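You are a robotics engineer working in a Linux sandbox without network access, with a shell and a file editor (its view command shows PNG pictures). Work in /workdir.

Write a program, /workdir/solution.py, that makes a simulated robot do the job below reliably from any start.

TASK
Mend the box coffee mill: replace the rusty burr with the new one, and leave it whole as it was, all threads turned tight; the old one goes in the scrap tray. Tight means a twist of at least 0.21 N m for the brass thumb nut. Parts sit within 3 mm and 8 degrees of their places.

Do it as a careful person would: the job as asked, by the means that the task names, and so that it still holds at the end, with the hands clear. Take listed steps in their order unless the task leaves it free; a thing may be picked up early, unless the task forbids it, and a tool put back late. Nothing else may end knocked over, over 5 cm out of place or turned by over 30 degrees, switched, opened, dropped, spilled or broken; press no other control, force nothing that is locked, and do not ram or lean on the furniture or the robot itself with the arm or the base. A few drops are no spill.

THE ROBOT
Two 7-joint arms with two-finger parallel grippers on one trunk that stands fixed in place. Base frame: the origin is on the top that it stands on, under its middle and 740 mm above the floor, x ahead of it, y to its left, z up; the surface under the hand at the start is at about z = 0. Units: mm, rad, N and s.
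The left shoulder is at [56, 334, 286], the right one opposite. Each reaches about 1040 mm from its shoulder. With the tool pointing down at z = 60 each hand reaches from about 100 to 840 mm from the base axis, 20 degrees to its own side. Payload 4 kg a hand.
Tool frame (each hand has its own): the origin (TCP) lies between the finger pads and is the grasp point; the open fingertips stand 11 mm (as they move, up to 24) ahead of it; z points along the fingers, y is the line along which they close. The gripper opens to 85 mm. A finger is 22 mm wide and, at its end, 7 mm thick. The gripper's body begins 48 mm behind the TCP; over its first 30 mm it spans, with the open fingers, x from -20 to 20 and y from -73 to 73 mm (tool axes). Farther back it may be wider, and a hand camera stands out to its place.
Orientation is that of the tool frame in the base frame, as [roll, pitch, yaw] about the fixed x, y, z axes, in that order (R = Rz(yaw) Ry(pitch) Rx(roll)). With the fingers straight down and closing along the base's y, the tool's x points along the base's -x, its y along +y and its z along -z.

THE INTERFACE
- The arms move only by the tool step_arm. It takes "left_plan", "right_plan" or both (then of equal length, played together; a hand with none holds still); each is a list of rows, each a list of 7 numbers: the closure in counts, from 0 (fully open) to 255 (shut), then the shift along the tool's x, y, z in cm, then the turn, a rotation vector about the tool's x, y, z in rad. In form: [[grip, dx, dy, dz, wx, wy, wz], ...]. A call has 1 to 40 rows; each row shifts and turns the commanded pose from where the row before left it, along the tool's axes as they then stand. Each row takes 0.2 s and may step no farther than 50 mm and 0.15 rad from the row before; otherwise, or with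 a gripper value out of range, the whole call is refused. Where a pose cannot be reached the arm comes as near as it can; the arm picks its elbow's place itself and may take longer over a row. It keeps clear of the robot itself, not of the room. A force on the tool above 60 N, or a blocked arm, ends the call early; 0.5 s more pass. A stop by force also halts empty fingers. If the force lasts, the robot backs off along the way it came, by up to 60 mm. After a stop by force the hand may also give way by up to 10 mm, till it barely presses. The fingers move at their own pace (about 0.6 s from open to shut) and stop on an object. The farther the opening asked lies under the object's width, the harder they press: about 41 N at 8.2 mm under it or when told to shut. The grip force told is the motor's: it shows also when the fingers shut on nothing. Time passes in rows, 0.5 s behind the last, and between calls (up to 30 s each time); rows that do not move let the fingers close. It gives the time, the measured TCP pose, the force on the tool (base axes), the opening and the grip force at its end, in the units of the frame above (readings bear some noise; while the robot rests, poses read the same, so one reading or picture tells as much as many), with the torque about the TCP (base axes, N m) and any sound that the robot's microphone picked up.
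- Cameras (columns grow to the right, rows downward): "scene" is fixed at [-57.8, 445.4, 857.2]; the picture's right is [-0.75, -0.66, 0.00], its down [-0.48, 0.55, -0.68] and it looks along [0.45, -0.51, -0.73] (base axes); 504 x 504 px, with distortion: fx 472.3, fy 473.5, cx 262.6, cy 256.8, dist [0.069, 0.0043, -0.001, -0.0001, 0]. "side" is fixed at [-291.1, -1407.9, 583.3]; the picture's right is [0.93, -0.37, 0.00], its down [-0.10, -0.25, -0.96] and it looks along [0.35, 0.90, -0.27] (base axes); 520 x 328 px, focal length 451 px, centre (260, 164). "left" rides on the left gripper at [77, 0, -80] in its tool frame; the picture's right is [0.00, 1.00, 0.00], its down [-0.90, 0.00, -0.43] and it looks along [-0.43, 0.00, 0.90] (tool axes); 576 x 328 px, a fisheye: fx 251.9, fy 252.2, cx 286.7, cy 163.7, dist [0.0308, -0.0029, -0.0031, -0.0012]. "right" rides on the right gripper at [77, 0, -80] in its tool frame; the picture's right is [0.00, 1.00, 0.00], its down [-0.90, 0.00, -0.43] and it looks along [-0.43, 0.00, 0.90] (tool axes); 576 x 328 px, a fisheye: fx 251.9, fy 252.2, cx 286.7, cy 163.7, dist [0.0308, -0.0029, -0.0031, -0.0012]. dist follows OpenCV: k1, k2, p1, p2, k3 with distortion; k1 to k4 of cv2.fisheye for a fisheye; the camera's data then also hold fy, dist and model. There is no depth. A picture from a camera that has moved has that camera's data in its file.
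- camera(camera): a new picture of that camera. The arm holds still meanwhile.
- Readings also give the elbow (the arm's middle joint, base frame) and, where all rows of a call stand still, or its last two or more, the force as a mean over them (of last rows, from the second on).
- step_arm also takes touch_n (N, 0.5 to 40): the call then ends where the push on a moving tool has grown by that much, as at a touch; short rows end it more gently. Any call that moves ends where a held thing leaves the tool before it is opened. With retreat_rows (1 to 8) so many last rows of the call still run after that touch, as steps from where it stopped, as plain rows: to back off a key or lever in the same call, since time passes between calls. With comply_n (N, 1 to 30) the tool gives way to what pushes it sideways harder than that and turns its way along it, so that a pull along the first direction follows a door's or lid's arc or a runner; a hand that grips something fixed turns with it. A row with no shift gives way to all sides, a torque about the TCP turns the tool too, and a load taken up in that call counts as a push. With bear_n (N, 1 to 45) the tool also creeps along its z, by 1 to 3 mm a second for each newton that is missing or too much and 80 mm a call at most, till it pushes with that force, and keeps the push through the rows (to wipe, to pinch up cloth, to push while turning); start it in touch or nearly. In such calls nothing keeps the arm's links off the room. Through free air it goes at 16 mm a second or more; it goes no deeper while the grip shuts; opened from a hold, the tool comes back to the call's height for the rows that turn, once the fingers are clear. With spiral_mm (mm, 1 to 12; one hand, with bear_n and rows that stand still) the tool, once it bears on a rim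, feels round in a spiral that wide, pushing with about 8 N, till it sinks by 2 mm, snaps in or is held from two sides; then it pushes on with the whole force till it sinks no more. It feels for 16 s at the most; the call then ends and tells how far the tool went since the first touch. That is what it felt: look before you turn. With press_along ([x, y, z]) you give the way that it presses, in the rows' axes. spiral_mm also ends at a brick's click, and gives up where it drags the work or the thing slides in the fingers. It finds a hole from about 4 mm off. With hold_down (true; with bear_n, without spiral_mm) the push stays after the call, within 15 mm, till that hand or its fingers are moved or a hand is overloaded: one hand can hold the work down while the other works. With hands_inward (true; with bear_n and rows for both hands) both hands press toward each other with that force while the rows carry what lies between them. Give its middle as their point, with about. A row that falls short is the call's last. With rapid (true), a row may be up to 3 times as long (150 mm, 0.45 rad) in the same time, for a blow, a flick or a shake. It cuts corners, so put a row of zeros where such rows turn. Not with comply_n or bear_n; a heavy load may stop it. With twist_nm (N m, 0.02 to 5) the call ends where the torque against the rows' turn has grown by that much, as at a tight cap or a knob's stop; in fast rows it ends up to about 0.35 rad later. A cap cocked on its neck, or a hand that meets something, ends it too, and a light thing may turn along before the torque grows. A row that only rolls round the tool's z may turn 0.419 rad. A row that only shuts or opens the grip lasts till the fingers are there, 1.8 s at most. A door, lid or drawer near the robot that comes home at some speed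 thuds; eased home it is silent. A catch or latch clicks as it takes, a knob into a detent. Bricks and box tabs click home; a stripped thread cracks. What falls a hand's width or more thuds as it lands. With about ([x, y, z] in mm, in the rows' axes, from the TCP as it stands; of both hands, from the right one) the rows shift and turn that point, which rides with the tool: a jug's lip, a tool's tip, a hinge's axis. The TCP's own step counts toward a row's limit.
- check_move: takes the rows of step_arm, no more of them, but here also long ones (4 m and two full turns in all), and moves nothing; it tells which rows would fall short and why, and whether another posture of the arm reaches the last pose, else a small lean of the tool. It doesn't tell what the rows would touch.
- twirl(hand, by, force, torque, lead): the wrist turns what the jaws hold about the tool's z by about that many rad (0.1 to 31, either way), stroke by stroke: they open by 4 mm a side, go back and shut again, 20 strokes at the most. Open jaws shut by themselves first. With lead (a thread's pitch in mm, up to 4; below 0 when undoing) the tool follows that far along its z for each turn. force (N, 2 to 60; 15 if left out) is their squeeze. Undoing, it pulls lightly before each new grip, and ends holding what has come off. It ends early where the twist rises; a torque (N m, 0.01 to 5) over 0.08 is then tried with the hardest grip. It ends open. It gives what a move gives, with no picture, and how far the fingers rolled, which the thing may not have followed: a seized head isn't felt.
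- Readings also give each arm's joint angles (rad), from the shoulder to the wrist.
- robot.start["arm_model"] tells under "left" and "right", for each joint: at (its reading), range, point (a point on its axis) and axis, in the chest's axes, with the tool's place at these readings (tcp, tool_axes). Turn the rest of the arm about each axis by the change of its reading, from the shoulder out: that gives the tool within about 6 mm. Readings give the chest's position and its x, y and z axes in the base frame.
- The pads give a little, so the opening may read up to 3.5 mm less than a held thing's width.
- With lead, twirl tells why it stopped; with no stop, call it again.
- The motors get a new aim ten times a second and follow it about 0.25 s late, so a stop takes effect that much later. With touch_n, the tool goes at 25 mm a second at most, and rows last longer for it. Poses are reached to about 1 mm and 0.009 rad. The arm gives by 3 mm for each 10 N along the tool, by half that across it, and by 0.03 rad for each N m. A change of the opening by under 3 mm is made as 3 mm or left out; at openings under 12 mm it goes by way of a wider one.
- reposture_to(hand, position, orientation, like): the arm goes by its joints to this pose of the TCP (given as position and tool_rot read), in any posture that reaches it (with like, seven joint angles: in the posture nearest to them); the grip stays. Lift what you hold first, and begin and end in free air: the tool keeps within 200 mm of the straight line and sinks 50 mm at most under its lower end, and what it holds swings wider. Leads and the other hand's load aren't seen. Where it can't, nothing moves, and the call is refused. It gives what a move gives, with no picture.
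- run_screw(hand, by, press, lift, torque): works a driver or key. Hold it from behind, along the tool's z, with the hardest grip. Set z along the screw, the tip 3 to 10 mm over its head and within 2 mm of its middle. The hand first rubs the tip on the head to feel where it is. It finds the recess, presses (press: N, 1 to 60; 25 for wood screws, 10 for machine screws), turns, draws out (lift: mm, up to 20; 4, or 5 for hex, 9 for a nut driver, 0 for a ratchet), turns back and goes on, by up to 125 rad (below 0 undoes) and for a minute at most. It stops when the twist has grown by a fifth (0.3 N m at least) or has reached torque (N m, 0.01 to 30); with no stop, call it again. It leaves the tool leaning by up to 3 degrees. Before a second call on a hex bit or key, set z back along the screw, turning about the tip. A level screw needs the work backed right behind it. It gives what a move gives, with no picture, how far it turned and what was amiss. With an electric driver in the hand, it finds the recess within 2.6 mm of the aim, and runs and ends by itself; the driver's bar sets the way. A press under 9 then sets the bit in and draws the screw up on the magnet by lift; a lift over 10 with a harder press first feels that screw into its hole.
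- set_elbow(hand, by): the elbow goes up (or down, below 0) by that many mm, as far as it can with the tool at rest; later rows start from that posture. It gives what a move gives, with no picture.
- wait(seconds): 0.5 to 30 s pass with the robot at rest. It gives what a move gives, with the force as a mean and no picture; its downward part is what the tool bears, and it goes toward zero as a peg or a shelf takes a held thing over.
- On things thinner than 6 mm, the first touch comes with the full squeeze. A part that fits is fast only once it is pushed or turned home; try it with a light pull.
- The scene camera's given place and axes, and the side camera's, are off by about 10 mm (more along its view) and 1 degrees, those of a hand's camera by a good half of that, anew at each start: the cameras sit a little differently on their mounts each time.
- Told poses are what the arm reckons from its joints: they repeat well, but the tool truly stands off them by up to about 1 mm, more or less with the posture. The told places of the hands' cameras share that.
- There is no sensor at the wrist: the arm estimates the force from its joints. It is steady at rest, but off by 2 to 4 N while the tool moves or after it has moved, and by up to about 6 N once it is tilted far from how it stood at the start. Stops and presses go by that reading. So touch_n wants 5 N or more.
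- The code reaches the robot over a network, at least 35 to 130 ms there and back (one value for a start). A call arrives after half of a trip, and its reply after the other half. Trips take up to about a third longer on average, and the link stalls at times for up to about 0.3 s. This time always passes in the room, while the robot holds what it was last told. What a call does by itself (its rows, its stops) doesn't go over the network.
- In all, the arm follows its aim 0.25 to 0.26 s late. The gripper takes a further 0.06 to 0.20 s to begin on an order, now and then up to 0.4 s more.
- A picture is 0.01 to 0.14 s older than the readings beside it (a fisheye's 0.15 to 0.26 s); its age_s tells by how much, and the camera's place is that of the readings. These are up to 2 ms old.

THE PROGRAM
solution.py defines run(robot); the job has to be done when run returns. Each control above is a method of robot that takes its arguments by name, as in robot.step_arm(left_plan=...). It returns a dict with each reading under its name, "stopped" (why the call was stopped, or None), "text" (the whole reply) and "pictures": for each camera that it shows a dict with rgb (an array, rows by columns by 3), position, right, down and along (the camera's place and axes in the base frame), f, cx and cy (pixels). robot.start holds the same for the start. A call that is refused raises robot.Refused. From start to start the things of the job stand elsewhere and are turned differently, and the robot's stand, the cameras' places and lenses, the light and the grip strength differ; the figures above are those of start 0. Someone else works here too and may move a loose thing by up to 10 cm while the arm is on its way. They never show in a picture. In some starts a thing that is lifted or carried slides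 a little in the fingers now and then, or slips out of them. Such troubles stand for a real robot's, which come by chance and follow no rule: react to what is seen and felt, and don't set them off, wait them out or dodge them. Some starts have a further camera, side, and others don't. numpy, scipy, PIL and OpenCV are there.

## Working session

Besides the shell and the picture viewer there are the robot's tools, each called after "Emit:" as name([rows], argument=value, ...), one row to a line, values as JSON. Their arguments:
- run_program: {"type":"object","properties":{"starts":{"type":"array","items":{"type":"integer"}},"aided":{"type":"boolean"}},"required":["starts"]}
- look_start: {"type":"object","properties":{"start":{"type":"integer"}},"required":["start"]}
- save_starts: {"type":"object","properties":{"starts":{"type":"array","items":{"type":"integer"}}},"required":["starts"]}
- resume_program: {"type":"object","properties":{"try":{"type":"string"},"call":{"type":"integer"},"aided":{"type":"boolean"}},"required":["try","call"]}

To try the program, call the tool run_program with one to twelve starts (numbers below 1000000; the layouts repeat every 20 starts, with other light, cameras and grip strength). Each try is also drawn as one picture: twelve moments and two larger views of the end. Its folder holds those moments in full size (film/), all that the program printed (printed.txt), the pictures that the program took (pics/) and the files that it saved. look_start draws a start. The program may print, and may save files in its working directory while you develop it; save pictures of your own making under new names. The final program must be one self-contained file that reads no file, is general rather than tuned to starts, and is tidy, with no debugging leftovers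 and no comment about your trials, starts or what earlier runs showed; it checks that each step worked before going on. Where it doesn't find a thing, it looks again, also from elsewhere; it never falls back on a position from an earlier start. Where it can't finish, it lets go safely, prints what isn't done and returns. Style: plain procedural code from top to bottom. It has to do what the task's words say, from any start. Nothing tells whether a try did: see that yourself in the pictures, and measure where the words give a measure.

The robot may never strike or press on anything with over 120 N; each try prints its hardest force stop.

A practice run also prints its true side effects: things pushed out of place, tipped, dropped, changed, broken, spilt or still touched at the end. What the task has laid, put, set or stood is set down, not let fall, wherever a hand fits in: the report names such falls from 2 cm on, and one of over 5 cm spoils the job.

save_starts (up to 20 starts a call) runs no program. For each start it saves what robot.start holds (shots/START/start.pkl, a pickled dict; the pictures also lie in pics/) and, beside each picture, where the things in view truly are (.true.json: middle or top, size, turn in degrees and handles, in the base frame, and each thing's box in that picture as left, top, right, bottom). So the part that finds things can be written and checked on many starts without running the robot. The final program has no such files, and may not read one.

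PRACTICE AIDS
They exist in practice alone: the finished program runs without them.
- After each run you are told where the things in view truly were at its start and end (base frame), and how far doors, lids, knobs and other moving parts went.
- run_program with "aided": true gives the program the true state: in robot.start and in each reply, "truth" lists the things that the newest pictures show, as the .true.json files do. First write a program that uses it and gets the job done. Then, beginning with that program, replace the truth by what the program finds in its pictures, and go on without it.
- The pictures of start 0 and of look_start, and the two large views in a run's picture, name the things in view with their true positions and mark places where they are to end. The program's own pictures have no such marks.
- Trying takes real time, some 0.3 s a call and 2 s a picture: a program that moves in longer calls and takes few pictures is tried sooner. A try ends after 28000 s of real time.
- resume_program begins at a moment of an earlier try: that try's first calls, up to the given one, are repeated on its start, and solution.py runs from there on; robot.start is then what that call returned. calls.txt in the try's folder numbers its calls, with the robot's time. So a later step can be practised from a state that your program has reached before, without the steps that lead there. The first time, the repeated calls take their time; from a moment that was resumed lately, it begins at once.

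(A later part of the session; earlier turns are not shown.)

```bash
cd /workdir && cat src/p1_shapes.py src/p2_pictures.py
```

```text
"""Replace the rusty burr of the box coffee mill, with the right arm and its hand camera.

Lengths are in mm, angles in degrees unless they say otherwise. A pose is (position, rotation matrix).
Each thing has a small solid model, which is matched to the edges in the pictures and keeps the hand off it.
"""
from functools import lru_cache
from itertools import product

import cv2
import numpy as np
from scipy.optimize import least_squares
from scipy.spatial.transform import Rotation

UP = np.array([0.0, 0.0, 1.0])
BOARD_TOP = 8.0
TRAY_FLOOR = 12.0
SHAFT_TOP = 160.0

S = {}  # what the program knows as it goes


# ---------------------------------------------------------------- shapes

def turn(axis, degrees):
    return Rotation.from_euler(axis, degrees, degrees=True).as_matrix()


def heading(direction):
    return np.degrees(np.arctan2(direction[1], direction[0]))


def tilt_of(pose):
    return np.degrees(np.arccos(np.clip(pose[1][2, 2], -1, 1)))


def wrap(angle, period=360.0):
    return (angle + period / 2) % period - period / 2


def apart(a, b):
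    return np.hypot(a[0] - b[0], a[1] - b[1])


def at_height(point, z):
    return np.array([point[0], point[1], z], float)


def placed(pose, points):
    return points @ pose[1].T + pose[0]


def lathe(profile, x=0.0):
    """A solid of revolution about an upright axis at x, from its closed outline of (radius, height)."""
    profile = np.array(profile, float)
    outline = np.where(profile[:, :1] == 0, profile - [30, 0], profile)
    mask = np.zeros((int(profile[:, 1].max() + 70) * 4, int(profile[:, 0].max() + 70) * 4), np.uint8)
    cv2.fillPoly(mask, [np.round((outline + 30) * 4).astype(np.int32)], 1)
    depth = cv2.distanceTransform(1 - mask, cv2.DIST_L2, 5) - cv2.distanceTransform(mask, cv2.DIST_L2, 5)
    return {'profile': profile, 'depth': depth / 4, 'pose': (np.array([x, 0, 0]), np.eye(3))}


def block(xs, ys, zs, yaw=0.0):
    low, high = np.array([xs, ys, zs], float).T
    return {'half': abs(high - low) / 2, 'pose': (turn('z', yaw) @ (low + high) / 2, turn('z', yaw))}


BURR = [lathe([(4.5, 0), (17.6, 0), (11.2, 24), (4.7, 24)])]
SHAPES = {
    'mill': [block((-62, 62), (-62, 62), (0, 8)), block((-50, 50), (-50, 50), (8, 56)),
             lathe([(0, 56), (36, 56), (36, 58), (0, 58)]), lathe([(0, 58), (3.9, 58), (3.9, 152), (0, 152)])],
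    'tray': [block((-55, 55), (side * 42, side * 44.5), (0, 23.5)) for side in (-1, 1)]
            + [block((side * 52, side * 55), (-42, 42), (0, 23.5)) for side in (-1, 1)],
    'old burr': BURR,
    'new burr': BURR,
    'ring': [lathe([(21, 0), (28, 0), (28, 26), (12.2, 26)])],
    'hopper': [lathe([(25.2, 0), (28, 0), (33.5, 8), (37.2, 18), (39.3, 28), (40, 36),
                      (36.8, 36), (36.2, 28), (34, 18), (30.3, 8)]),
               lathe([(5, 0), (9.4, 0), (9.4, 10), (5, 10)])]
              + [block((9.4, 25), (-1.6, 1.6), (0, 3), yaw) for yaw in (0, 120, 240)],
    'sleeve': [lathe([(4.6, 0), (10, 0), (10, 32), (4.6, 32)])],
    'crank': [lathe([(4.3, 0), (11, 0), (11, 14), (4.3, 14)]), lathe([(0, 0), (12, 0), (12, 18), (0, 18)], -33),
              block((9, 70), (-6, 6), (1, 5)), block((-23, -9), (-6, 6), (1, 5)),
              lathe([(0, 5), (6.5, 5), (10.3, 25.5), (6.2, 30), (0, 30)], 63.7)],
    'nut': [lathe([(4.5, 0), (13.6, 0), (13.6, 17.3), (0, 17.3), (0, 14), (4.5, 14)])],
}


def distance(shape, pose, points):
    """How far the points lie outside the shape at this pose; below 0 inside."""
    points, nearest = (points - pose[0]) @ pose[1], np.inf
    for solid in shape:
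        local = (points - solid['pose'][0]) @ solid['pose'][1]
        if 'half' in solid:
            over = abs(local) - solid['half']
            gap = np.linalg.norm(np.maximum(over, 0), axis=-1) + np.minimum(over.max(axis=-1), 0)
        else:
            rows, columns = solid['depth'].shape
            row = np.clip((local[..., 2] + 30) * 4 + 0.5, 0, rows - 1).astype(int)
            column = np.minimum((np.hypot(local[..., 0], local[..., 1]) + 30) * 4 + 0.5, columns - 1).astype(int)
            gap = solid['depth'][row, column]
        nearest = np.minimum(nearest, gap)
    return nearest


def line(start, end, spacing):
    length = np.linalg.norm(end - start)
    count = max(1, int(length / spacing))
    points = start + np.outer((np.arange(count) + 0.5) / count, end - start)
    return np.hstack([points, np.tile((end - start) / length, (count, 1))])


def lathe_edges(profile, eye, spacing):
    """The sharp circles of a solid of revolution and its outline as seen from the eye."""
    edges = []
    for before, (r, z), after in zip(np.roll(profile, 1, axis=0), profile, np.roll(profile, -1, axis=0)):
        if r == 0:
            continue
        back, on = [r, z] - before, after - [r, z]
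        a = np.linspace(0, 2 * np.pi, max(12, int(2 * np.pi * r / spacing)), endpoint=False)
        circle = np.stack([r * np.cos(a), r * np.sin(a), z + 0 * a, -np.sin(a), np.cos(a), 0 * a], axis=1)
        outward = eye[0] * np.cos(a) + eye[1] * np.sin(a) - r
        facing = [side[1] * outward - side[0] * (eye[2] - z) for side in (back, on)]
        sharp = back @ on < 0.8 * np.linalg.norm(back) * np.linalg.norm(on)
        edges.append(circle[sharp | (facing[0] * facing[1] < 0)])
        cosine = (r + on[0] / on[1] * (eye[2] - z)) / (np.hypot(eye[0], eye[1]) + 1e-6) if abs(on[1]) > 3 else 1
        for side in (-1, 1) if abs(cosine) < 1 else ():
            out = turn('z', heading(eye) + side * np.degrees(np.arccos(cosine)))[:, 0]
            edges.append(line(r * out + z * UP, after[0] * out + after[1] * UP, spacing))
    return edges


def all_edges(shape, eye=1000 * UP, spacing=4.0):
    """Points along a shape's edges and their directions, in its own frame."""
    points, directions = [], []
    for solid in shape:
        if 'half' in solid:
            edges = [line(solid['half'] * np.roll([-1, a, b], axis), solid['half'] * np.roll([1, a, b], axis), spacing)
                     for axis in range(3) for a in (-1, 1) for b in (-1, 1)]
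        else:
            edges = lathe_edges(solid['profile'], (eye - solid['pose'][0]) @ solid['pose'][1], spacing)
        edges = np.vstack(edges)
        points.append(placed(solid['pose'], edges[:, :3]))
        directions.append(edges[:, 3:] @ solid['pose'][1].T)
    return np.vstack(points), np.vstack(directions)


OUTLINES = {name: all_edges(shape)[0] for name, shape in SHAPES.items()}
MIDDLES = {name: (outline.min(axis=0) + outline.max(axis=0)) / 2 for name, outline in OUTLINES.items()}


def core_points(name):
    """Points well inside a thing, in its own frame."""
    ticks = [np.arange(low, high, 3.0) for low, high in zip(OUTLINES[name].min(axis=0), OUTLINES[name].max(axis=0))]
    points = np.stack(np.meshgrid(*ticks), axis=-1).reshape(-1, 3)
    return points[distance(SHAPES[name], (np.zeros(3), np.eye(3)), points) < -1.3]


CORES = {name: core_points(name) for name in SHAPES}


def visible_edges(shape, pose, eye, others=(), spacing=2.0):
    """Those edges that neither the thing itself nor the others, given as (shape, pose), hide from the eye."""
    points, directions = all_edges(shape, (eye - pose[0]) @ pose[1], spacing)
    starts = placed(pose, points)
    rays = (eye - starts) / np.linalg.norm(eye - starts, axis=1, keepdims=True)
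    free = np.ones(len(points), bool)
    for steps in np.split(np.r_[np.arange(0.0, 6, 0.5), np.arange(6, 60, 1.5), np.arange(60, 160, 3)], [4, 20]):
        for other, place in [(shape, pose), *others]:
            probes = starts[free, None] + steps[:, None] * rays[free, None]
            free[free] = distance(other, place, probes).min(axis=1) > -0.45
    return points[free], directions[free]


def fingertip(opening):
    """How far the fingertips stand ahead of the TCP."""
    return np.sqrt(57 ** 2 - (opening / 2 - 6) ** 2) - 33


def finger_shape(opening):
    """The fingers and their links at this opening, in the tool frame."""
    tip, inner = fingertip(opening), opening / 2
    return [block(xs, (side * ys[0], side * ys[1]), zs) for side in (-1, 1) for xs, ys, zs in (
        ((-11, 11), (inner, inner + 7.5), (tip - 38, tip)),
        ((-8, 8), (inner + 7, inner + 15), (tip - 38, tip - 6)),
        ((-19, 19), (inner, inner + 34), (tip - 72, tip - 38)))]


HAND_BODY = [block((-20, 20), (-65, 65), (-80, -48)), block((-38, 38), (-55, 55), (-150, -80)),
             block((40, 100), (-22, 22), (-120, -65)), block((-48, 48), (-48, 48), (-350, -150))]


# ---------------------------------------------------------------- pictures

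def mounted(view, mount):
    """The camera's true place and axes: the told ones, corrected by a shift and a turn (rad) of its mount."""
    return view['position'] + view['axes'] @ mount[:3], view['axes'] @ Rotation.from_rotvec(mount[3:]).as_matrix()


def eye_of(view):
    return mounted(view, S['mount'])[0]


def project(view, points, mount=None):
    eye, axes = mounted(view, S['mount'] if mount is None else mount)
    local = (points - eye) @ axes
    aside = np.hypot(local[..., 0], local[..., 1]) + 1e-9
    angle = np.minimum(np.arctan2(aside, local[..., 2]), 1.4)
    radius = angle * np.polyval([*view['dist'][::-1], 1], angle * angle)
    return local[..., :2] * (radius / aside)[..., None] * view['focal'] + view['centre']


def unproject(view, pixels, z):
    """The points at height z that these pixels show."""
    eye, axes = mounted(view, S['mount'])
    flat = (pixels - view['centre']) / view['focal']
    radius = angle = np.linalg.norm(flat, axis=-1, keepdims=True) + 1e-9
    for _ in range(4):
        angle = radius / np.polyval([*view['dist'][::-1], 1], angle * angle)
    rays = np.concatenate([flat / radius * np.sin(angle), np.cos(angle)], axis=-1) @ axes.T
    return eye + rays * (z - eye[2]) / np.minimum(rays[..., 2:], -0.05)


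def sample(image, pixels):
    flat = pixels.reshape(-1, 2).astype(np.float32)
    padded = np.vstack([flat, np.zeros((1000 - len(flat) % 1000, 2), np.float32)]).reshape(-1, 1000, 2)
    values = cv2.remap(image, padded, None, cv2.INTER_LINEAR, borderValue=0)
    return values.reshape(-1, *image.shape[2:])[:len(flat)].reshape(pixels.shape[:-1] + image.shape[2:])


def covered(view, shape, pose, margin):
    """The pixels that a shape covers, with a margin of so many pixels."""
    mask = np.zeros(view['pixels'].shape[:2], np.uint8)
    for solid in shape:
        corners = project(view, placed(pose, all_edges([solid])[0]))
        cv2.fillConvexPoly(mask, cv2.convexHull(corners.round().astype(np.int32)), 1)
    return cv2.dilate(mask, np.ones((2 * margin + 1, 2 * margin + 1), np.uint8)) > 0


def edge_field(colours, blur):
    """Per pixel the colour gradient's doubled angle, as two numbers, and its square."""
    smooth = cv2.GaussianBlur(colours, (0, 0), blur)
    gx, gy = (cv2.Scharr(smooth, -1, *order, scale=blur / 32) for order in ((1, 0), (0, 1)))
    return np.dstack([(gx * gx - gy * gy).sum(axis=2), (2 * gx * gy).sum(axis=2), (gx * gx + gy * gy).sum(axis=2)])


def make_view(picture, tool, opening):
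    """A picture with its camera, the pixels that the fingers leave clear, its tints beside the board's, its edges."""
    rgb = picture['rgb'].astype(np.float32)
    view = {'position': np.array(picture['position']), 'dist': list(picture['dist']),
            'axes': Rotation.from_matrix(np.array([picture[k] for k in ('right', 'down', 'along')]).T).as_matrix(),
            'focal': np.array([picture['f'], picture['fy']]), 'centre': np.array([picture['cx'], picture['cy']]),
            'pixels': np.dstack(np.meshgrid(np.arange(rgb.shape[1]), np.arange(rgb.shape[0])))}
    lit = np.linalg.norm((view['pixels'] - view['centre']) / view['focal'], axis=2) < 1.1
    lit[-26:] = False  # the palm may show at the lower edge
    fingers = covered(view, finger_shape(opening), tool, 3 if S['mount'].any() else 20)
    view['clear'] = (lit & ~fingers).astype(np.float32)
    smooth = cv2.GaussianBlur(rgb, (0, 0), 1.0) + 6
    greenish = (smooth[..., 1] > 1.15 * smooth[..., 0]) & (smooth[..., 1] > 1.05 * smooth[..., 2])
    board = np.median(smooth[greenish], axis=0) if greenish.any() else np.array([90.0, 140, 100], np.float32)
    tint = np.log(smooth / board)
    view['redness'], view['blueness'] = tint[..., 0] - tint[..., 1], tint[..., 2] - tint[..., 1]
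    view['green'] = (np.hypot(view['redness'], view['blueness']) < 0.22) & (tint[..., 1] > -1.0)
    colours = np.log(rgb + 0.15 * board[1])
    colours -= 0.5 * colours.mean(axis=2, keepdims=True)
    view['colours'] = cv2.GaussianBlur(colours, (0, 0), 1.0)
    view['fine'], view['coarse'] = edge_field(colours, 0.9), edge_field(colours, 2.0)
    return view


# ---------------------------------------------------------------- matching models to pictures

FAINT = 0.022 ** 2


def normals(view, points, directions):
    along = project(view, points + 0.2 * directions) - project(view, points - 0.2 * directions)
    return along[:, ::-1] * [1, -1] / (np.linalg.norm(along, axis=1, keepdims=True) + 1e-9)


def across(field, normal):
    """How much more the colours change along the normal than across it."""
    nx, ny = normal[..., 0], normal[..., 1]
    return field[..., 0] * (nx * nx - ny * ny) + field[..., 1] * 2 * nx * ny


def agreement(view, points, directions, shifts=0.0, scale='fine'):
    """How many of the edge points lie on a like edge of the picture, and how many are in view, for each shift."""
    pixels = project(view, points + shifts)
    field, clear = sample(view[scale], pixels), sample(view['clear'], pixels)
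    alike = across(field, normals(view, points, directions)) / (field[..., 2] + FAINT)
    return (alike * clear).sum(axis=-1), clear.sum(axis=-1)


def match(view, pose, edges, shifts=0.0, scale='fine'):
    """The share of a thing's edges that the picture shows, for each shift of its pose."""
    alike, in_view = agreement(view, placed(pose, edges[0]), edges[1] @ pose[1].T, shifts, scale)
    return alike / np.maximum(in_view, 0.5 * len(edges[0]) + 1)


def snap(view, points, directions, reach):
    """For each edge point the nearby picture edge: its pixel, its normal and a weight."""
    pixels, normal = project(view, points), normals(view, points, directions)
    steps = np.arange(-reach - 0.5, reach + 0.6, 0.5)
    probes = pixels[:, None] + steps[:, None] * normal[:, None]
    strength = np.sqrt(np.maximum(across(sample(view['fine'], probes), normal[:, None]), 0))
    left, middle, right = strength[:, :-2], strength[:, 1:-1], strength[:, 2:]
    quality = (middle > left) * (middle >= right) * middle ** 2 / (middle ** 2 + 2 * FAINT)
    best = np.arange(len(points)), (quality / (1 + (steps[1:-1] / reach) ** 2)).argmax(axis=1)
    offset = steps[1:-1][best[1]] + 0.25 * (right - left)[best] / np.maximum((2 * middle - left - right)[best], 1e-6)
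    weight = quality[best] * (sample(view['clear'], probes).min(axis=1) > 0.5)
    return pixels + np.clip(offset, -reach, reach)[:, None] * normal, normal, weight


def shifted(pose, change):
    """The pose moved by three lengths and turned about its own origin by three angles, along the base's axes."""
    return pose[0] + change[:3], Rotation.from_rotvec(np.radians(change[3:])).as_matrix() @ pose[1]


def refine(views, shape, pose, freedom, others=(), reaches=(3.0, 2.0, 1.5), hints=None):
    """Fit a pose to the views. Each row of freedom is a change of the pose that is about likely.

    Hints are the poses at which the single views seem to show the thing; with them the camera's mount is fitted too.
    """
    freedom, start, told = np.array(freedom, float), pose, S['mount']
    amounts = np.zeros(len(freedom) + (6 if hints else 0))

    def unpack(values):
        mount = told + values[-6:] * [5, 5, 5, 0.01, 0.01, 0.01] if hints else told
        return shifted(start, values[:len(freedom)] @ freedom), mount

    def misses(values):
        now, mount = unpack(values)
        gaps = np.concatenate([weight * ((project(view, placed(now, points), mount) - pixels) * normal).sum(axis=1)
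                               for view, (points, _), (pixels, normal, weight) in zip(views, edges, found)])
        return np.concatenate([gaps / (1 + (3 * gaps / reach) ** 2) ** 0.25, values])

    edges = [visible_edges(shape, pose, eye_of(view), others) for view in views]
    if max(len(points) for points, _ in edges) < 8:
        return pose
    seeming = hints or [pose] * len(views)
    for reach in reaches:
        found = [snap(view, placed(seen, points), directions @ seen[1].T, reach)
                 for view, seen, (points, directions) in zip(views, seeming, edges)]
        amounts = least_squares(misses, amounts, max_nfev=15, ftol=1e-4).x
        pose, S['mount'] = unpack(amounts)
        seeming = [pose] * len(views)
    return pose


def likeness(view, shape, pose, others=()):
    edges = visible_edges(shape, pose, eye_of(view), others)
    return match(view, pose, edges) if len(edges[0]) >= 8 else 0.0


def search(view, shape, pose, radius, yaws=(0,), others=()):
    """The likeness and pose of the best match within a level radius of a pose, turned by any of the yaws."""
    step = np.linalg.norm(eye_of(view) - pose[0]) / 120
    ticks = np.arange(-(radius // step), radius // step + 1) * step
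    shifts = np.array([[x, y, 0] for x in ticks for y in ticks if np.hypot(x, y) <= radius])
    tries = []
    for yaw in yaws:
        turned = pose[0], turn('z', yaw) @ pose[1]
        edges = visible_edges(shape, turned, eye_of(view), others, 2.5 * step)
        if len(edges[0]) >= 8:
            scores = match(view, turned, edges, shifts[:, None], 'coarse')
            tries.append((scores.max(), pose[0] + shifts[scores.argmax()], turned[1]))
    best = 0.0, pose
    for _, *rough in sorted(tries, key=lambda entry: -entry[0])[:3]:
        fitted = refine([view], shape, rough, np.diag([3, 3, 0.3, 0.1, 0.1, 5]), others, (4.0, 3.0, 2.0, 1.5))
        best = max(best, (likeness(view, shape, fitted, others), fitted), key=lambda entry: entry[0])
    return best
```

```bash
cd /workdir && cat src/p3_arm.py src/p4_find.py
```

```text
# ---------------------------------------------------------------- the arm

SHOULDER = np.array([60.0, -335.0, 286.0])
LEFT_SHOULDER = SHOULDER * [1, -1, 1]
UPPER_ARM, FOREARM, HAND = 421.0, 314.0, 310.0
STILL = [0.0] * 6


class Slipped(Exception):
    """The held part has left the fingers."""


class Stuck(Exception):
    """The job cannot go on."""


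def tool_axes(yaw, lean):
    """Fingers down, turned by yaw about the vertical and leaning so that the camera comes over them."""
    return turn('z', yaw) @ np.diag([-1.0, 1, -1]) @ turn('y', lean)


def tool_pose(hand='right'):
    return np.array(S['read'][hand + '_position']), Rotation.from_euler('xyz', S['read'][hand + '_tool_rot']).as_matrix()


def held_pose(tool=None):
    position, axes = tool or tool_pose()
    return position + axes @ S['grasp'][0], axes @ S['grasp'][1]


def send(rows, **options):
    """Play rows and keep track of the commanded pose. Tells whether they ran to their end."""
    closure = int(np.clip(round((85.2 - S['opening']) * 3), 0, 255))
    plan = [[closure, *map(float, row)] for row in rows]
    reply = S['read'] = S['robot'].step_arm(right_plan=plan, **options)
    (position, axes), swing = S['aim'], 0.0
    for row in rows:
        turned = axes @ Rotation.from_rotvec(row[3:]).as_matrix()
        swing += wrap(heading(turned[:, 1]) - heading(axes[:, 1]))
        position, axes = position + axes @ row[:3] * 10, turned
    whole = not reply['stopped'] and 'out of reach' not in reply['text']
    if whole and 'bear_n' not in options:
        S['aim'] = position, axes
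    else:
        S['aim'], S['fixes'] = tool_pose(), 0
    midway = S['yaw'] + swing / 2
    S['yaw'] = midway + wrap(heading(S['aim'][1][:, 1]) - 90 - midway)
    S['lean'] = np.degrees(np.arctan2(S['aim'][1][2, 0], -S['aim'][1][2, 2]))
    if S['held'] and reply['right_width'] < S['held_width'] - 3:
        S['at'][S['held']], S['held'] = held_pose(), None
        raise Slipped()
    return whole


def trim_aim():
    """In free air, average the measured poses into the reckoned commanded one, which drifts at each stop."""
    (position, axes), (measured, measured_axes) = S['aim'], tool_pose()
    S['fixes'] += 1
    gain = 1.0 if np.linalg.norm(measured - position) > 2 else max(1 / (S['fixes'] + 0.5), 0.2)
    twist = Rotation.from_matrix(axes.T @ measured_axes).as_rotvec()
    S['aim'] = position + gain * (measured - position), axes @ Rotation.from_rotvec(gain * twist).as_matrix()


def stations(start, goal, pace):
    """The (position, yaw, lean) after each row of a straight move at so many mm a row."""
    count = int(max(np.linalg.norm(goal[0] - start[0]) / pace, np.hypot(goal[1] - start[1], goal[2] - start[2]) / 7.5)) + 1
    return [[a + (b - a) * (i + 1) / count for a, b in zip(start, goal)] for i in range(count)]


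def move(*legs, **options):
    """Go along legs of (position, yaw, lean, mm a row) and come to rest. Tells whether it got there."""
    (position, axes), rows = S['aim'], []
    start = position, S['yaw'], S['lean']
    for *goal, pace in legs:
        for point, yaw, lean in stations(start, goal, pace):
            turned = tool_axes(yaw, lean)
            rows.append([*axes.T @ (point - position) / 10, *Rotation.from_matrix(axes.T @ turned).as_rotvec()])
            position, axes = point, turned
        start = goal
    rows.append(STILL)
    whole = all(send(rows[i:i + 40], **options) for i in range(0, len(rows), 40))
    if whole and not options:
        trim_aim()
    return whole


def straight(position, pace, **options):
    return move((position, S['yaw'], S['lean'], pace), **options)


def roll(radians, **options):
    count = int(abs(radians) / 0.41) + 1
    return send([[0, 0, 0, 0, 0, radians / count]] * count, **options)


def set_opening(opening):
    S['opening'] = opening
    send([STILL])
    return S['read']['right_width']


def look():
    picture = S['robot'].camera(camera='right')['pictures']['right']
    return make_view(picture, tool_pose(), S['read']['right_width'])


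def park_left_arm():
    position, axes = tool_pose('left')
    way = np.array([350.0, 580, 400]) - position
    count = int(np.linalg.norm(way) / 45) + 1
    S['read'] = S['robot'].step_arm(left_plan=[[0, *map(float, axes.T @ way / count / 10), 0, 0, 0]] * count)


# ---------------------------------------------------------------- room to move

def things(*but):
    return [(SHAPES[name], pose) for name, pose in S['at'].items() if name not in but]


@lru_cache
def hand_points(opening):
    """Points on the hand at this opening, in the tool frame."""
    points = [all_edges(finger_shape(opening), spacing=4)[0]]
    for solid in HAND_BODY:
        ticks = [np.linspace(-half, half, int(half / (6 + solid['half'].min() / 4)) + 2) for half in solid['half']]
        points.append(placed(solid['pose'], np.stack(np.meshgrid(*ticks), axis=-1).reshape(-1, 3)))
    return np.vstack(points)


def room(points, *but):
    """How far the points keep from the known things and from whatever stands behind the board."""
    behind = np.maximum(S['far_edge'] + 10 + 0.3 * points[:, 2] - points[:, 0], points[:, 2] - 290).min()
    near = [(shape, pose, points[np.linalg.norm(points - pose[0], axis=1) < 200]) for shape, pose in things(*but)]
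    return min([behind] + [distance(*entry).min() for entry in near if len(entry[2])])


RISES = (0, 8, 16, 28, 50, 80, 120, 160)


def room_above(points, *but):
    """The room that the points have on their way straight up."""
    return min(room(points + rise * UP, *but) for rise in RISES)


def hand_room(station, opening, *but, least=-np.inf):
    """The hand's room at a (position, yaw, lean) and straight above it, or the first gap found under the least."""
    shape, axes, gap = finger_shape(opening) + HAND_BODY, tool_axes(*station[1:]), np.inf
    edges = np.vstack([placed(pose, OUTLINES[name]) for name, pose in S['at'].items() if name not in but] + [-1000 * UP])
    for rise in RISES:
        tool = station[0] + rise * UP, axes
        gap = min(gap, room(placed(tool, hand_points(opening)), *but))
        gap = gap if gap < least else min(gap, distance(shape, tool, edges).min())
        if gap < least:
            break
    return gap


def reachable(position, yaw, lean, slack=0):
    """Whether the wrist is within the arm's reach and stays bent, wherever the elbow goes; a straight one may flip."""
    along = tool_axes(yaw, lean)[:, 2]
    wrist = position - HAND * along
    span = np.linalg.norm(wrist - SHOULDER)
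    from_body = min(apart(position, [0, 0]) - 130, apart(wrist, [0, 0]) - 150, apart(wrist, LEFT_SHOULDER) - 210)
    if min(span - 280, 712 - span, from_body, 370 - wrist[1]) < -slack:
        return False
    forearm = np.arccos((FOREARM ** 2 + span ** 2 - UPPER_ARM ** 2) / (2 * FOREARM * span))
    return 10 - slack / 3 < np.degrees(np.arccos(along @ (wrist - SHOULDER) / span) - forearm) < 105


def hand_yaws(position, wanted, step=10.0):
    """The yaws that the wrist can take at a position, a step apart, the nearest to the wanted one first."""
    top = min(heading(position - SHOULDER) - 25, 40)
    yaws = wanted + step * np.arange(-36, 37)
    return sorted(yaws[(yaws < top) & (yaws > top - 295)], key=lambda yaw: abs(yaw - wanted))


def tool_at(point, yaw, lean, offset):
    """The (position, yaw, lean) of the tool that brings an offset in its own frame to the point."""
    return point - tool_axes(yaw, lean) @ offset, yaw, lean


def best_yaw(point, yaws, lean, offset, opening, *but):
    """The first of the yaws that is in reach and leaves the hand enough room, else the roomiest."""
    best = -np.inf, None
    for yaw in yaws:
        position = tool_at(point, yaw, lean, offset)[0]
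        if reachable(position, yaw, lean) and reachable(position + 60 * UP, yaw, lean):
            gap = hand_room((position, yaw, lean), opening, *but)
            best = max(best, (min(gap, 8) - 0.04 * abs(yaw - yaws[0]), yaw), key=lambda entry: entry[0])
            if gap > 8:
                break
    if best[1] is None:
        raise Stuck(f'the place {point[:2].round()} is out of reach')
    return best[1]


def ways_across(position, yaw, lean, lowest):
    """Level ways to over a position, the plain ones first: straight, turning first or last, or with the hand upright."""
    now = S['aim'][0], S['yaw'], S['lean']
    higher = [lowest + rise for rise in (15, 40, 80, 130, 180, 240) if lowest + rise < 330]
    for z in [lowest] + higher + [z for z in (260, 220, 180) if position[2] < z < now[0][2]]:
        here, there = at_height(now[0], z), at_height(position, z)
        start, end = [now] * int(z < now[0][2]) + [(here, *now[1:])], (there, yaw, lean)
        yield [*start, end]
        yield [*start, (here, yaw, lean), end]
        yield [*start, (there, *now[1:]), end]
        if not S['held'] or z > 200:
            yield [*start, (here, S['yaw'], 0), (there, yaw, 0), end]


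def way_is_free(points, way):
    passed = [station for start, goal in zip(way, way[1:]) for station in stations(start, goal, 20)][:-1]
    return (all(reachable(*station, slack=15) for station in passed)
            and all(room(placed((at, tool_axes(yaw, lean)), points)) > 9 for at, yaw, lean in passed))


def twisted():
    """Whether the arm has wound itself into a posture in which its joints soon come to their ends."""
    joints = S['read']['right_joint angles']
    return joints[0] > 2.3 or joints[1] < -0.5 or joints[5] < 0


def untwist():
    """High over the board, bring the arm back into its plain posture, with the elbow up."""
    straight(at_height(S['aim'][0], 340), 25)
    orientation = Rotation.from_matrix(tool_axes(-90, 0)).as_euler('xyz').tolist()
    for shift in ([0, 0], [100, -100], [100, 100]):
        try:
            S['read'] = S['robot'].reposture_to(hand='right', position=[*(S['middle'][:2] + shift).tolist(), 360.0],
                                                orientation=orientation, like=[0.9, 0.2, 0, 1.5, 0, 1.5, 0.7])
        except S['robot'].Refused:
            continue
        S['aim'], S['fixes'] = tool_pose(), 0
        S.update(yaw=wrap(heading(S['aim'][1][:, 1])) - 90, lean=0.0)
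        return


def travel(position, yaw, lean):
    """Go up, across by the lowest way that is free and in reach, and down."""
    points = hand_points(round(max(S['opening'], S['read']['right_width'])))
    if S['held']:
        points = np.vstack([points, placed(S['grasp'], OUTLINES[S['held']])])
    rising, pace = (15, 35) if S['held'] else (35, 40)
    for attempt in range(3):
        if attempt == 2 or (twisted() and not S['held']):
            untwist()
        lowest = max(S['aim'][0][2], position[2])
        ways = list(ways_across(position, yaw, lean, max(lowest, 230) if attempt else lowest))
        detour = next(way for way in ways if len(way) == 4 and way[0][0][2] > 200)
        way = detour if attempt == 1 else next((way for way in ways if way_is_free(points, way)), detour)
        if move((*way[0], rising), *[(*corner, pace) for corner in way[1:]], (position, yaw, lean, pace)):
            if attempt or S['held'] or not twisted():
                return
        else:
            move((at_height(S['aim'][0], way[0][0][2]), S['yaw'], S['lean'], rising))
            move((*way[0], pace))
    raise Stuck(f'the way to {position.round()} is barred')


# ---------------------------------------------------------------- finding things

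# seat: height of its foot on the mill. width: across the grip. lean, back, up: the tool's lean and the TCP's place
# from the foot; the lean keeps the palm off the shaft. seen: the least likeness that shows it on the shaft.
PARTS = {
    'old burr': dict(seat=66, width=37, lean=44, back=8, up=26.5, seen=0.28),
    'new burr': dict(seat=66, width=37, lean=44, back=8, up=26.5, seen=0.28),
    'ring': dict(seat=66, width=56, lean=44, back=4, up=24.5, seen=0.62),
    'hopper': dict(seat=92, width=80, lean=0, back=0, up=31, seen=0.5),
    'sleeve': dict(seat=102, width=20, lean=0, back=0, up=38, seen=0.45),
    'crank': dict(seat=134, width=22, lean=0, back=0, up=27.5, seen=0.4),
    'nut': dict(seat=148, width=28, lean=0, back=0, up=31, seen=0.4),
}
CAMERA = np.array([77.0, 0, -80])
SEEN = 0.45  # the least likeness that counts as having found a thing


def stack_shape():
    """The mill with the round solids of the parts on its shaft."""
    return SHAPES['mill'] + [{**solid, 'pose': ((S['seats'][name] - BOARD_TOP) * UP, np.eye(3))}
                             for name in S['stack'] for solid in SHAPES[name][:2 if name == 'hopper' else 1]]


def in_hand():
    return [(SHAPES[S['held']], held_pose())] if S['held'] else []


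def on_board(points, margin):
    centre, half, axes = S['board']
    return (abs((points[..., :2] - centre) @ axes) < half - margin).all(axis=-1)


def in_tray(point, margin=0):
    return 'tray' in S['at'] and (abs((point - S['at']['tray'][0]) @ S['at']['tray'][1])[:2] < [52 - margin, 42 - margin]).all()


def floor_under(point):
    return TRAY_FLOOR if in_tray(point) else BOARD_TOP if on_board(point, 0) else 0.0


def look_down_on(point, height, wanted=None):
    """A picture from straight above the point, or from as near to that as the arm gets, at about this height."""
    point = at_height(point, height)
    S['opening'] = S['opening'] if S['held'] else 85
    for nearer in (0, 40, 80, 140):
        spot = point + nearer * (at_height(S['middle'], height) - point) / (apart(S['middle'], point) + 1)
        try:
            yaw = best_yaw(spot, hand_yaws(spot, S['yaw'] if wanted is None else wanted, 15), 25, CAMERA, 85)
            travel(*tool_at(spot, yaw, 25, CAMERA))
            break
        except Stuck:
            continue
    return look()


def opened(view, mask, size):
    """The clear part of a mask, without specks and slivers under so many pixels."""
    return cv2.morphologyEx((mask & (view['clear'] > 0)).astype(np.uint8), cv2.MORPH_OPEN, np.ones((size, size), np.uint8))


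def patches(view, mask, z):
    """The middles of the mask's patches, taken to lie at height z, with their areas; the largest first."""
    _, _, stats, middles = cv2.connectedComponentsWithStats(opened(view, mask, 3))
    points = unproject(view, middles[1:], z)
    areas = stats[1:, cv2.CC_STAT_AREA] * (np.linalg.norm(points - eye_of(view), axis=1) / view['focal'][0]) ** 2
    return [(points[i], areas[i]) for i in np.argsort(-areas) if areas[i] > 60]


def red(view):
    return ((view['redness'] > 1.0) & (view['blueness'] > 0.1)) | ((view['redness'] > 0.7) & (view['blueness'] > 0.25))


def strangers(view):
    """The places on the board where the picture shows something that the known things don't explain."""
    ground = unproject(view, view['pixels'], BOARD_TOP)
    odd = ~view['green'] & ~red(view) & on_board(ground, 6)
    odd &= np.linalg.norm(ground - eye_of(view), axis=2) < 1.9 * eye_of(view)[2]
    for shape, pose in things() + in_hand():
        odd &= ~covered(view, shape, pose, 4)
    return [point for point, _ in patches(view, odd, 25)]


def find_board(view):
    outlines = cv2.findContours(opened(view, view['green'], 5), cv2.RETR_EXTERNAL, cv2.CHAIN_APPROX_NONE)[0]
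    if not outlines or max(map(cv2.contourArea, outlines)) < 5000:
        return False
    points = unproject(view, max(outlines, key=cv2.contourArea)[:, 0], BOARD_TOP)[:, :2]
    centre, size, yaw = box = cv2.minAreaRect(points.astype(np.float32))
    S['board'] = np.array(centre), np.array(size) / 2, turn('z', yaw)[:2, :2]
    S['far_edge'] = S['board_edge'] = cv2.boxPoints(box)[:, 0].max()
    return True


def set_mill(pose):
    """Note where the mill stands, and with it the parts on its shaft."""
    before = S['at'].get('mill', pose)
    yaw = heading(before[1][:, 0])
    swing = wrap(heading(pose[1][:, 0]) - yaw, 90)
    S['at']['mill'] = at_height(pose[0], BOARD_TOP), turn('z', yaw + swing)
    for name in S['stack']:
        foot, axes = S['at'].get(name, (S['seats'][name] * UP, pose[1]))
        S['at'][name] = at_height(pose[0], foot[2]), turn('z', swing) @ axes


def spot_mill(view):
    """Look for the mill all over a picture."""
    for point, area in patches(view, ~view['green'] & ~red(view) & on_board(unproject(view, view['pixels'], 40), 0), 50)[:3]:
        if area > 4000:
            score, pose = search(view, stack_shape(), (at_height(point, BOARD_TOP), np.eye(3)), 55, range(0, 90, 10), in_hand())
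            if score > SEEN:
                set_mill(pose)
                return True
    return False


def spot_tray(view):
    """Look for the tray all over a picture."""
    for point, area in patches(view, red(view) & on_board(unproject(view, view['pixels'], 20), -60), 20)[:2]:
        if area > 2500:
            score, pose = search(view, SHAPES['tray'], (at_height(point, BOARD_TOP), np.eye(3)), 35, range(0, 180, 10), in_hand())
            if score > 0.3:
                S['at']['tray'] = at_height(pose[0], BOARD_TOP), pose[1]
                return True
    return False


def overviews():
    """Pictures from high up, always from the same places along the board."""
    for y, yaw in ((-20, 0), (-200, -90), (150, -90), (0, -180)):
        yield look_down_on(np.array([S['middle'][0], y, 0]), 420, yaw)


def seek(spot, name):
    if not spot(look_down_on(S['at'][name][0], 420)) and not any(spot(view) for view in overviews()):
        raise Stuck(f'the {name} is not to be seen')


def check_mill(view):
    """Bring the mill's pose up to date from a near picture. Tells whether it still stood where it was thought to."""
    before = S['at']['mill']
    score, pose = search(view, stack_shape(), before, 15, (0,), in_hand())
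    if S['held'] and score > 0.25 and apart(pose[0], before[0]) < 3:
        return True
    if score > SEEN:
        set_mill(pose)
    else:
        seek(spot_mill, 'mill')
    return score > SEEN and apart(pose[0], before[0]) < 6


def spins(name):
    """The turns about its axis at which a part looks different."""
    return {'crank': range(-180, 180, 8), 'hopper': range(-60, 60, 6)}.get(name, (0,))


def check_on_shaft(view, name, axes):
    """Measure a part at its seat on the shaft. Tells whether it is there."""
    (middle, mill_axes), seat = S['at']['mill'], S['seats'][name]
    others = [(SHAPES[other], S['at'][other]) for other in ('mill', *S['stack']) if other != name]
    guess = at_height(middle, seat), turn('z', heading(axes[:, 0]))
    score, (foot, axes) = search(view, SHAPES[name], guess, 3 if name == 'ring' else 0, spins(name), others)
    if score < PARTS[name]['seen'] or apart(foot, middle) > 6:
        return False
    S['at'][name] = at_height(foot if name == 'ring' else middle, seat), turn('z', heading(axes[:, 0]))
    if len(spins(name)) > 1:
        S['headings'].setdefault(name, heading(axes[:, 0]) - heading(mill_axes[:, 0]))
    return True


def stands_out(view, shape, pose, others):
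    """Whether a shape covers other colours than the board's and the tray's, and has those around it."""
    body, floor, clear = covered(view, shape, pose, 0), view['green'] | red(view), view['clear'] > 0
    rim = covered(view, shape, pose, 6) & ~covered(view, shape, pose, 3)
    for other in others:
        rim &= ~covered(view, *other, 0)
    return (~floor)[body & clear].sum() > 0.2 * (body & clear).sum() and floor[rim & clear].sum() >= 0.4 * (rim & clear).sum()


def may_be(view, name, pose):
    """Whether a match can be this part: it isn't sunk into another thing, and a burr is rusty or bright as it should be."""
    for other, place in S['at'].items():
        depths = distance(SHAPES[other], place, placed(pose, CORES[name])), distance(SHAPES[name], pose, placed(place, CORES[other]))
        if other != name and (np.concatenate(depths) < -3).any():
            return False
    body = covered(view, SHAPES[name], pose, 0) & (view['clear'] > 0)
    if 'burr' not in name or not body.any():
        return True
    redness = np.median(view['redness'][body])
    return redness > 0.45 if name == 'old burr' else redness < 0.7


def recognise(view, name, guess, radius):
    """Measure a part that stands on the board or in the tray near a guessed pose. Tells whether it is there."""
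    shape, (foot, axes) = SHAPES[name], guess
    others = [entry for entry in things(name) if apart(entry[1][0], foot) < 160]
    guess = at_height(foot, floor_under(foot)), turn('z', heading(axes[:, 0]))
    score, pose = search(view, shape, guess, radius, spins(name), others)
    if score < SEEN or not may_be(view, name, pose) or not stands_out(view, shape, pose, others):
        return False
    S['at'][name] = at_height(pose[0], floor_under(pose[0])), turn('z', heading(pose[1][:, 0]))
    return True


def calibrate(views):
    """Look at the mill from several sides and fit the camera's mount, so that all views agree."""
    for shift, yaw, lean in (([0, -80, 245], 0, 0), ([0, -10, 215], -90, 40), ([0, 0, 225], -90, 0), ([0, 0, 215], -180, 0)):
        travel(at_height(S['at']['mill'][0], 0) + shift, yaw, lean)
        views.append(look())
    found = [search(view, stack_shape(), S['at']['mill'], 25) for view in views]
    if min(score for score, _ in found) < SEEN:
        return False
    set_mill(refine(views, stack_shape(), S['at']['mill'], np.diag([10, 10, 0.5, 0.1, 0.1, 5]),
                    reaches=(6, 5, 4, 4, 3, 3, 2, 2, 2, 1.5, 1.5), hints=[pose for _, pose in found]))
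    agreement = min(likeness(view, stack_shape(), S['at']['mill']) for view in views)
    return agreement > SEEN and check_on_shaft(views[-2], 'crank', np.eye(3))


def survey():
    """Find the board, the mill and its parts, the tray and the new burr."""
    for _ in range(3):
        S['mount'] = np.zeros(6)
        S['overviews'] = list(overviews())
        overview = next((view for view in S['overviews'] if find_board(view) and spot_mill(view)), None)
        if overview is None:
            raise Stuck('the mill is not to be seen')
        if calibrate([overview]):
            break
    else:
        raise Stuck('the pictures of the mill do not agree')
    find_board(overview)
    if not any(spot_tray(view) for view in S['overviews']) and not any(spot_tray(view) for view in overviews()):
        raise Stuck('the tray is not to be seen')
    if not any(recognise(view, 'new burr', (point, np.eye(3)), 15) for view in S['overviews'] for point in strangers(view)[:6]):
        hunt('new burr')
```

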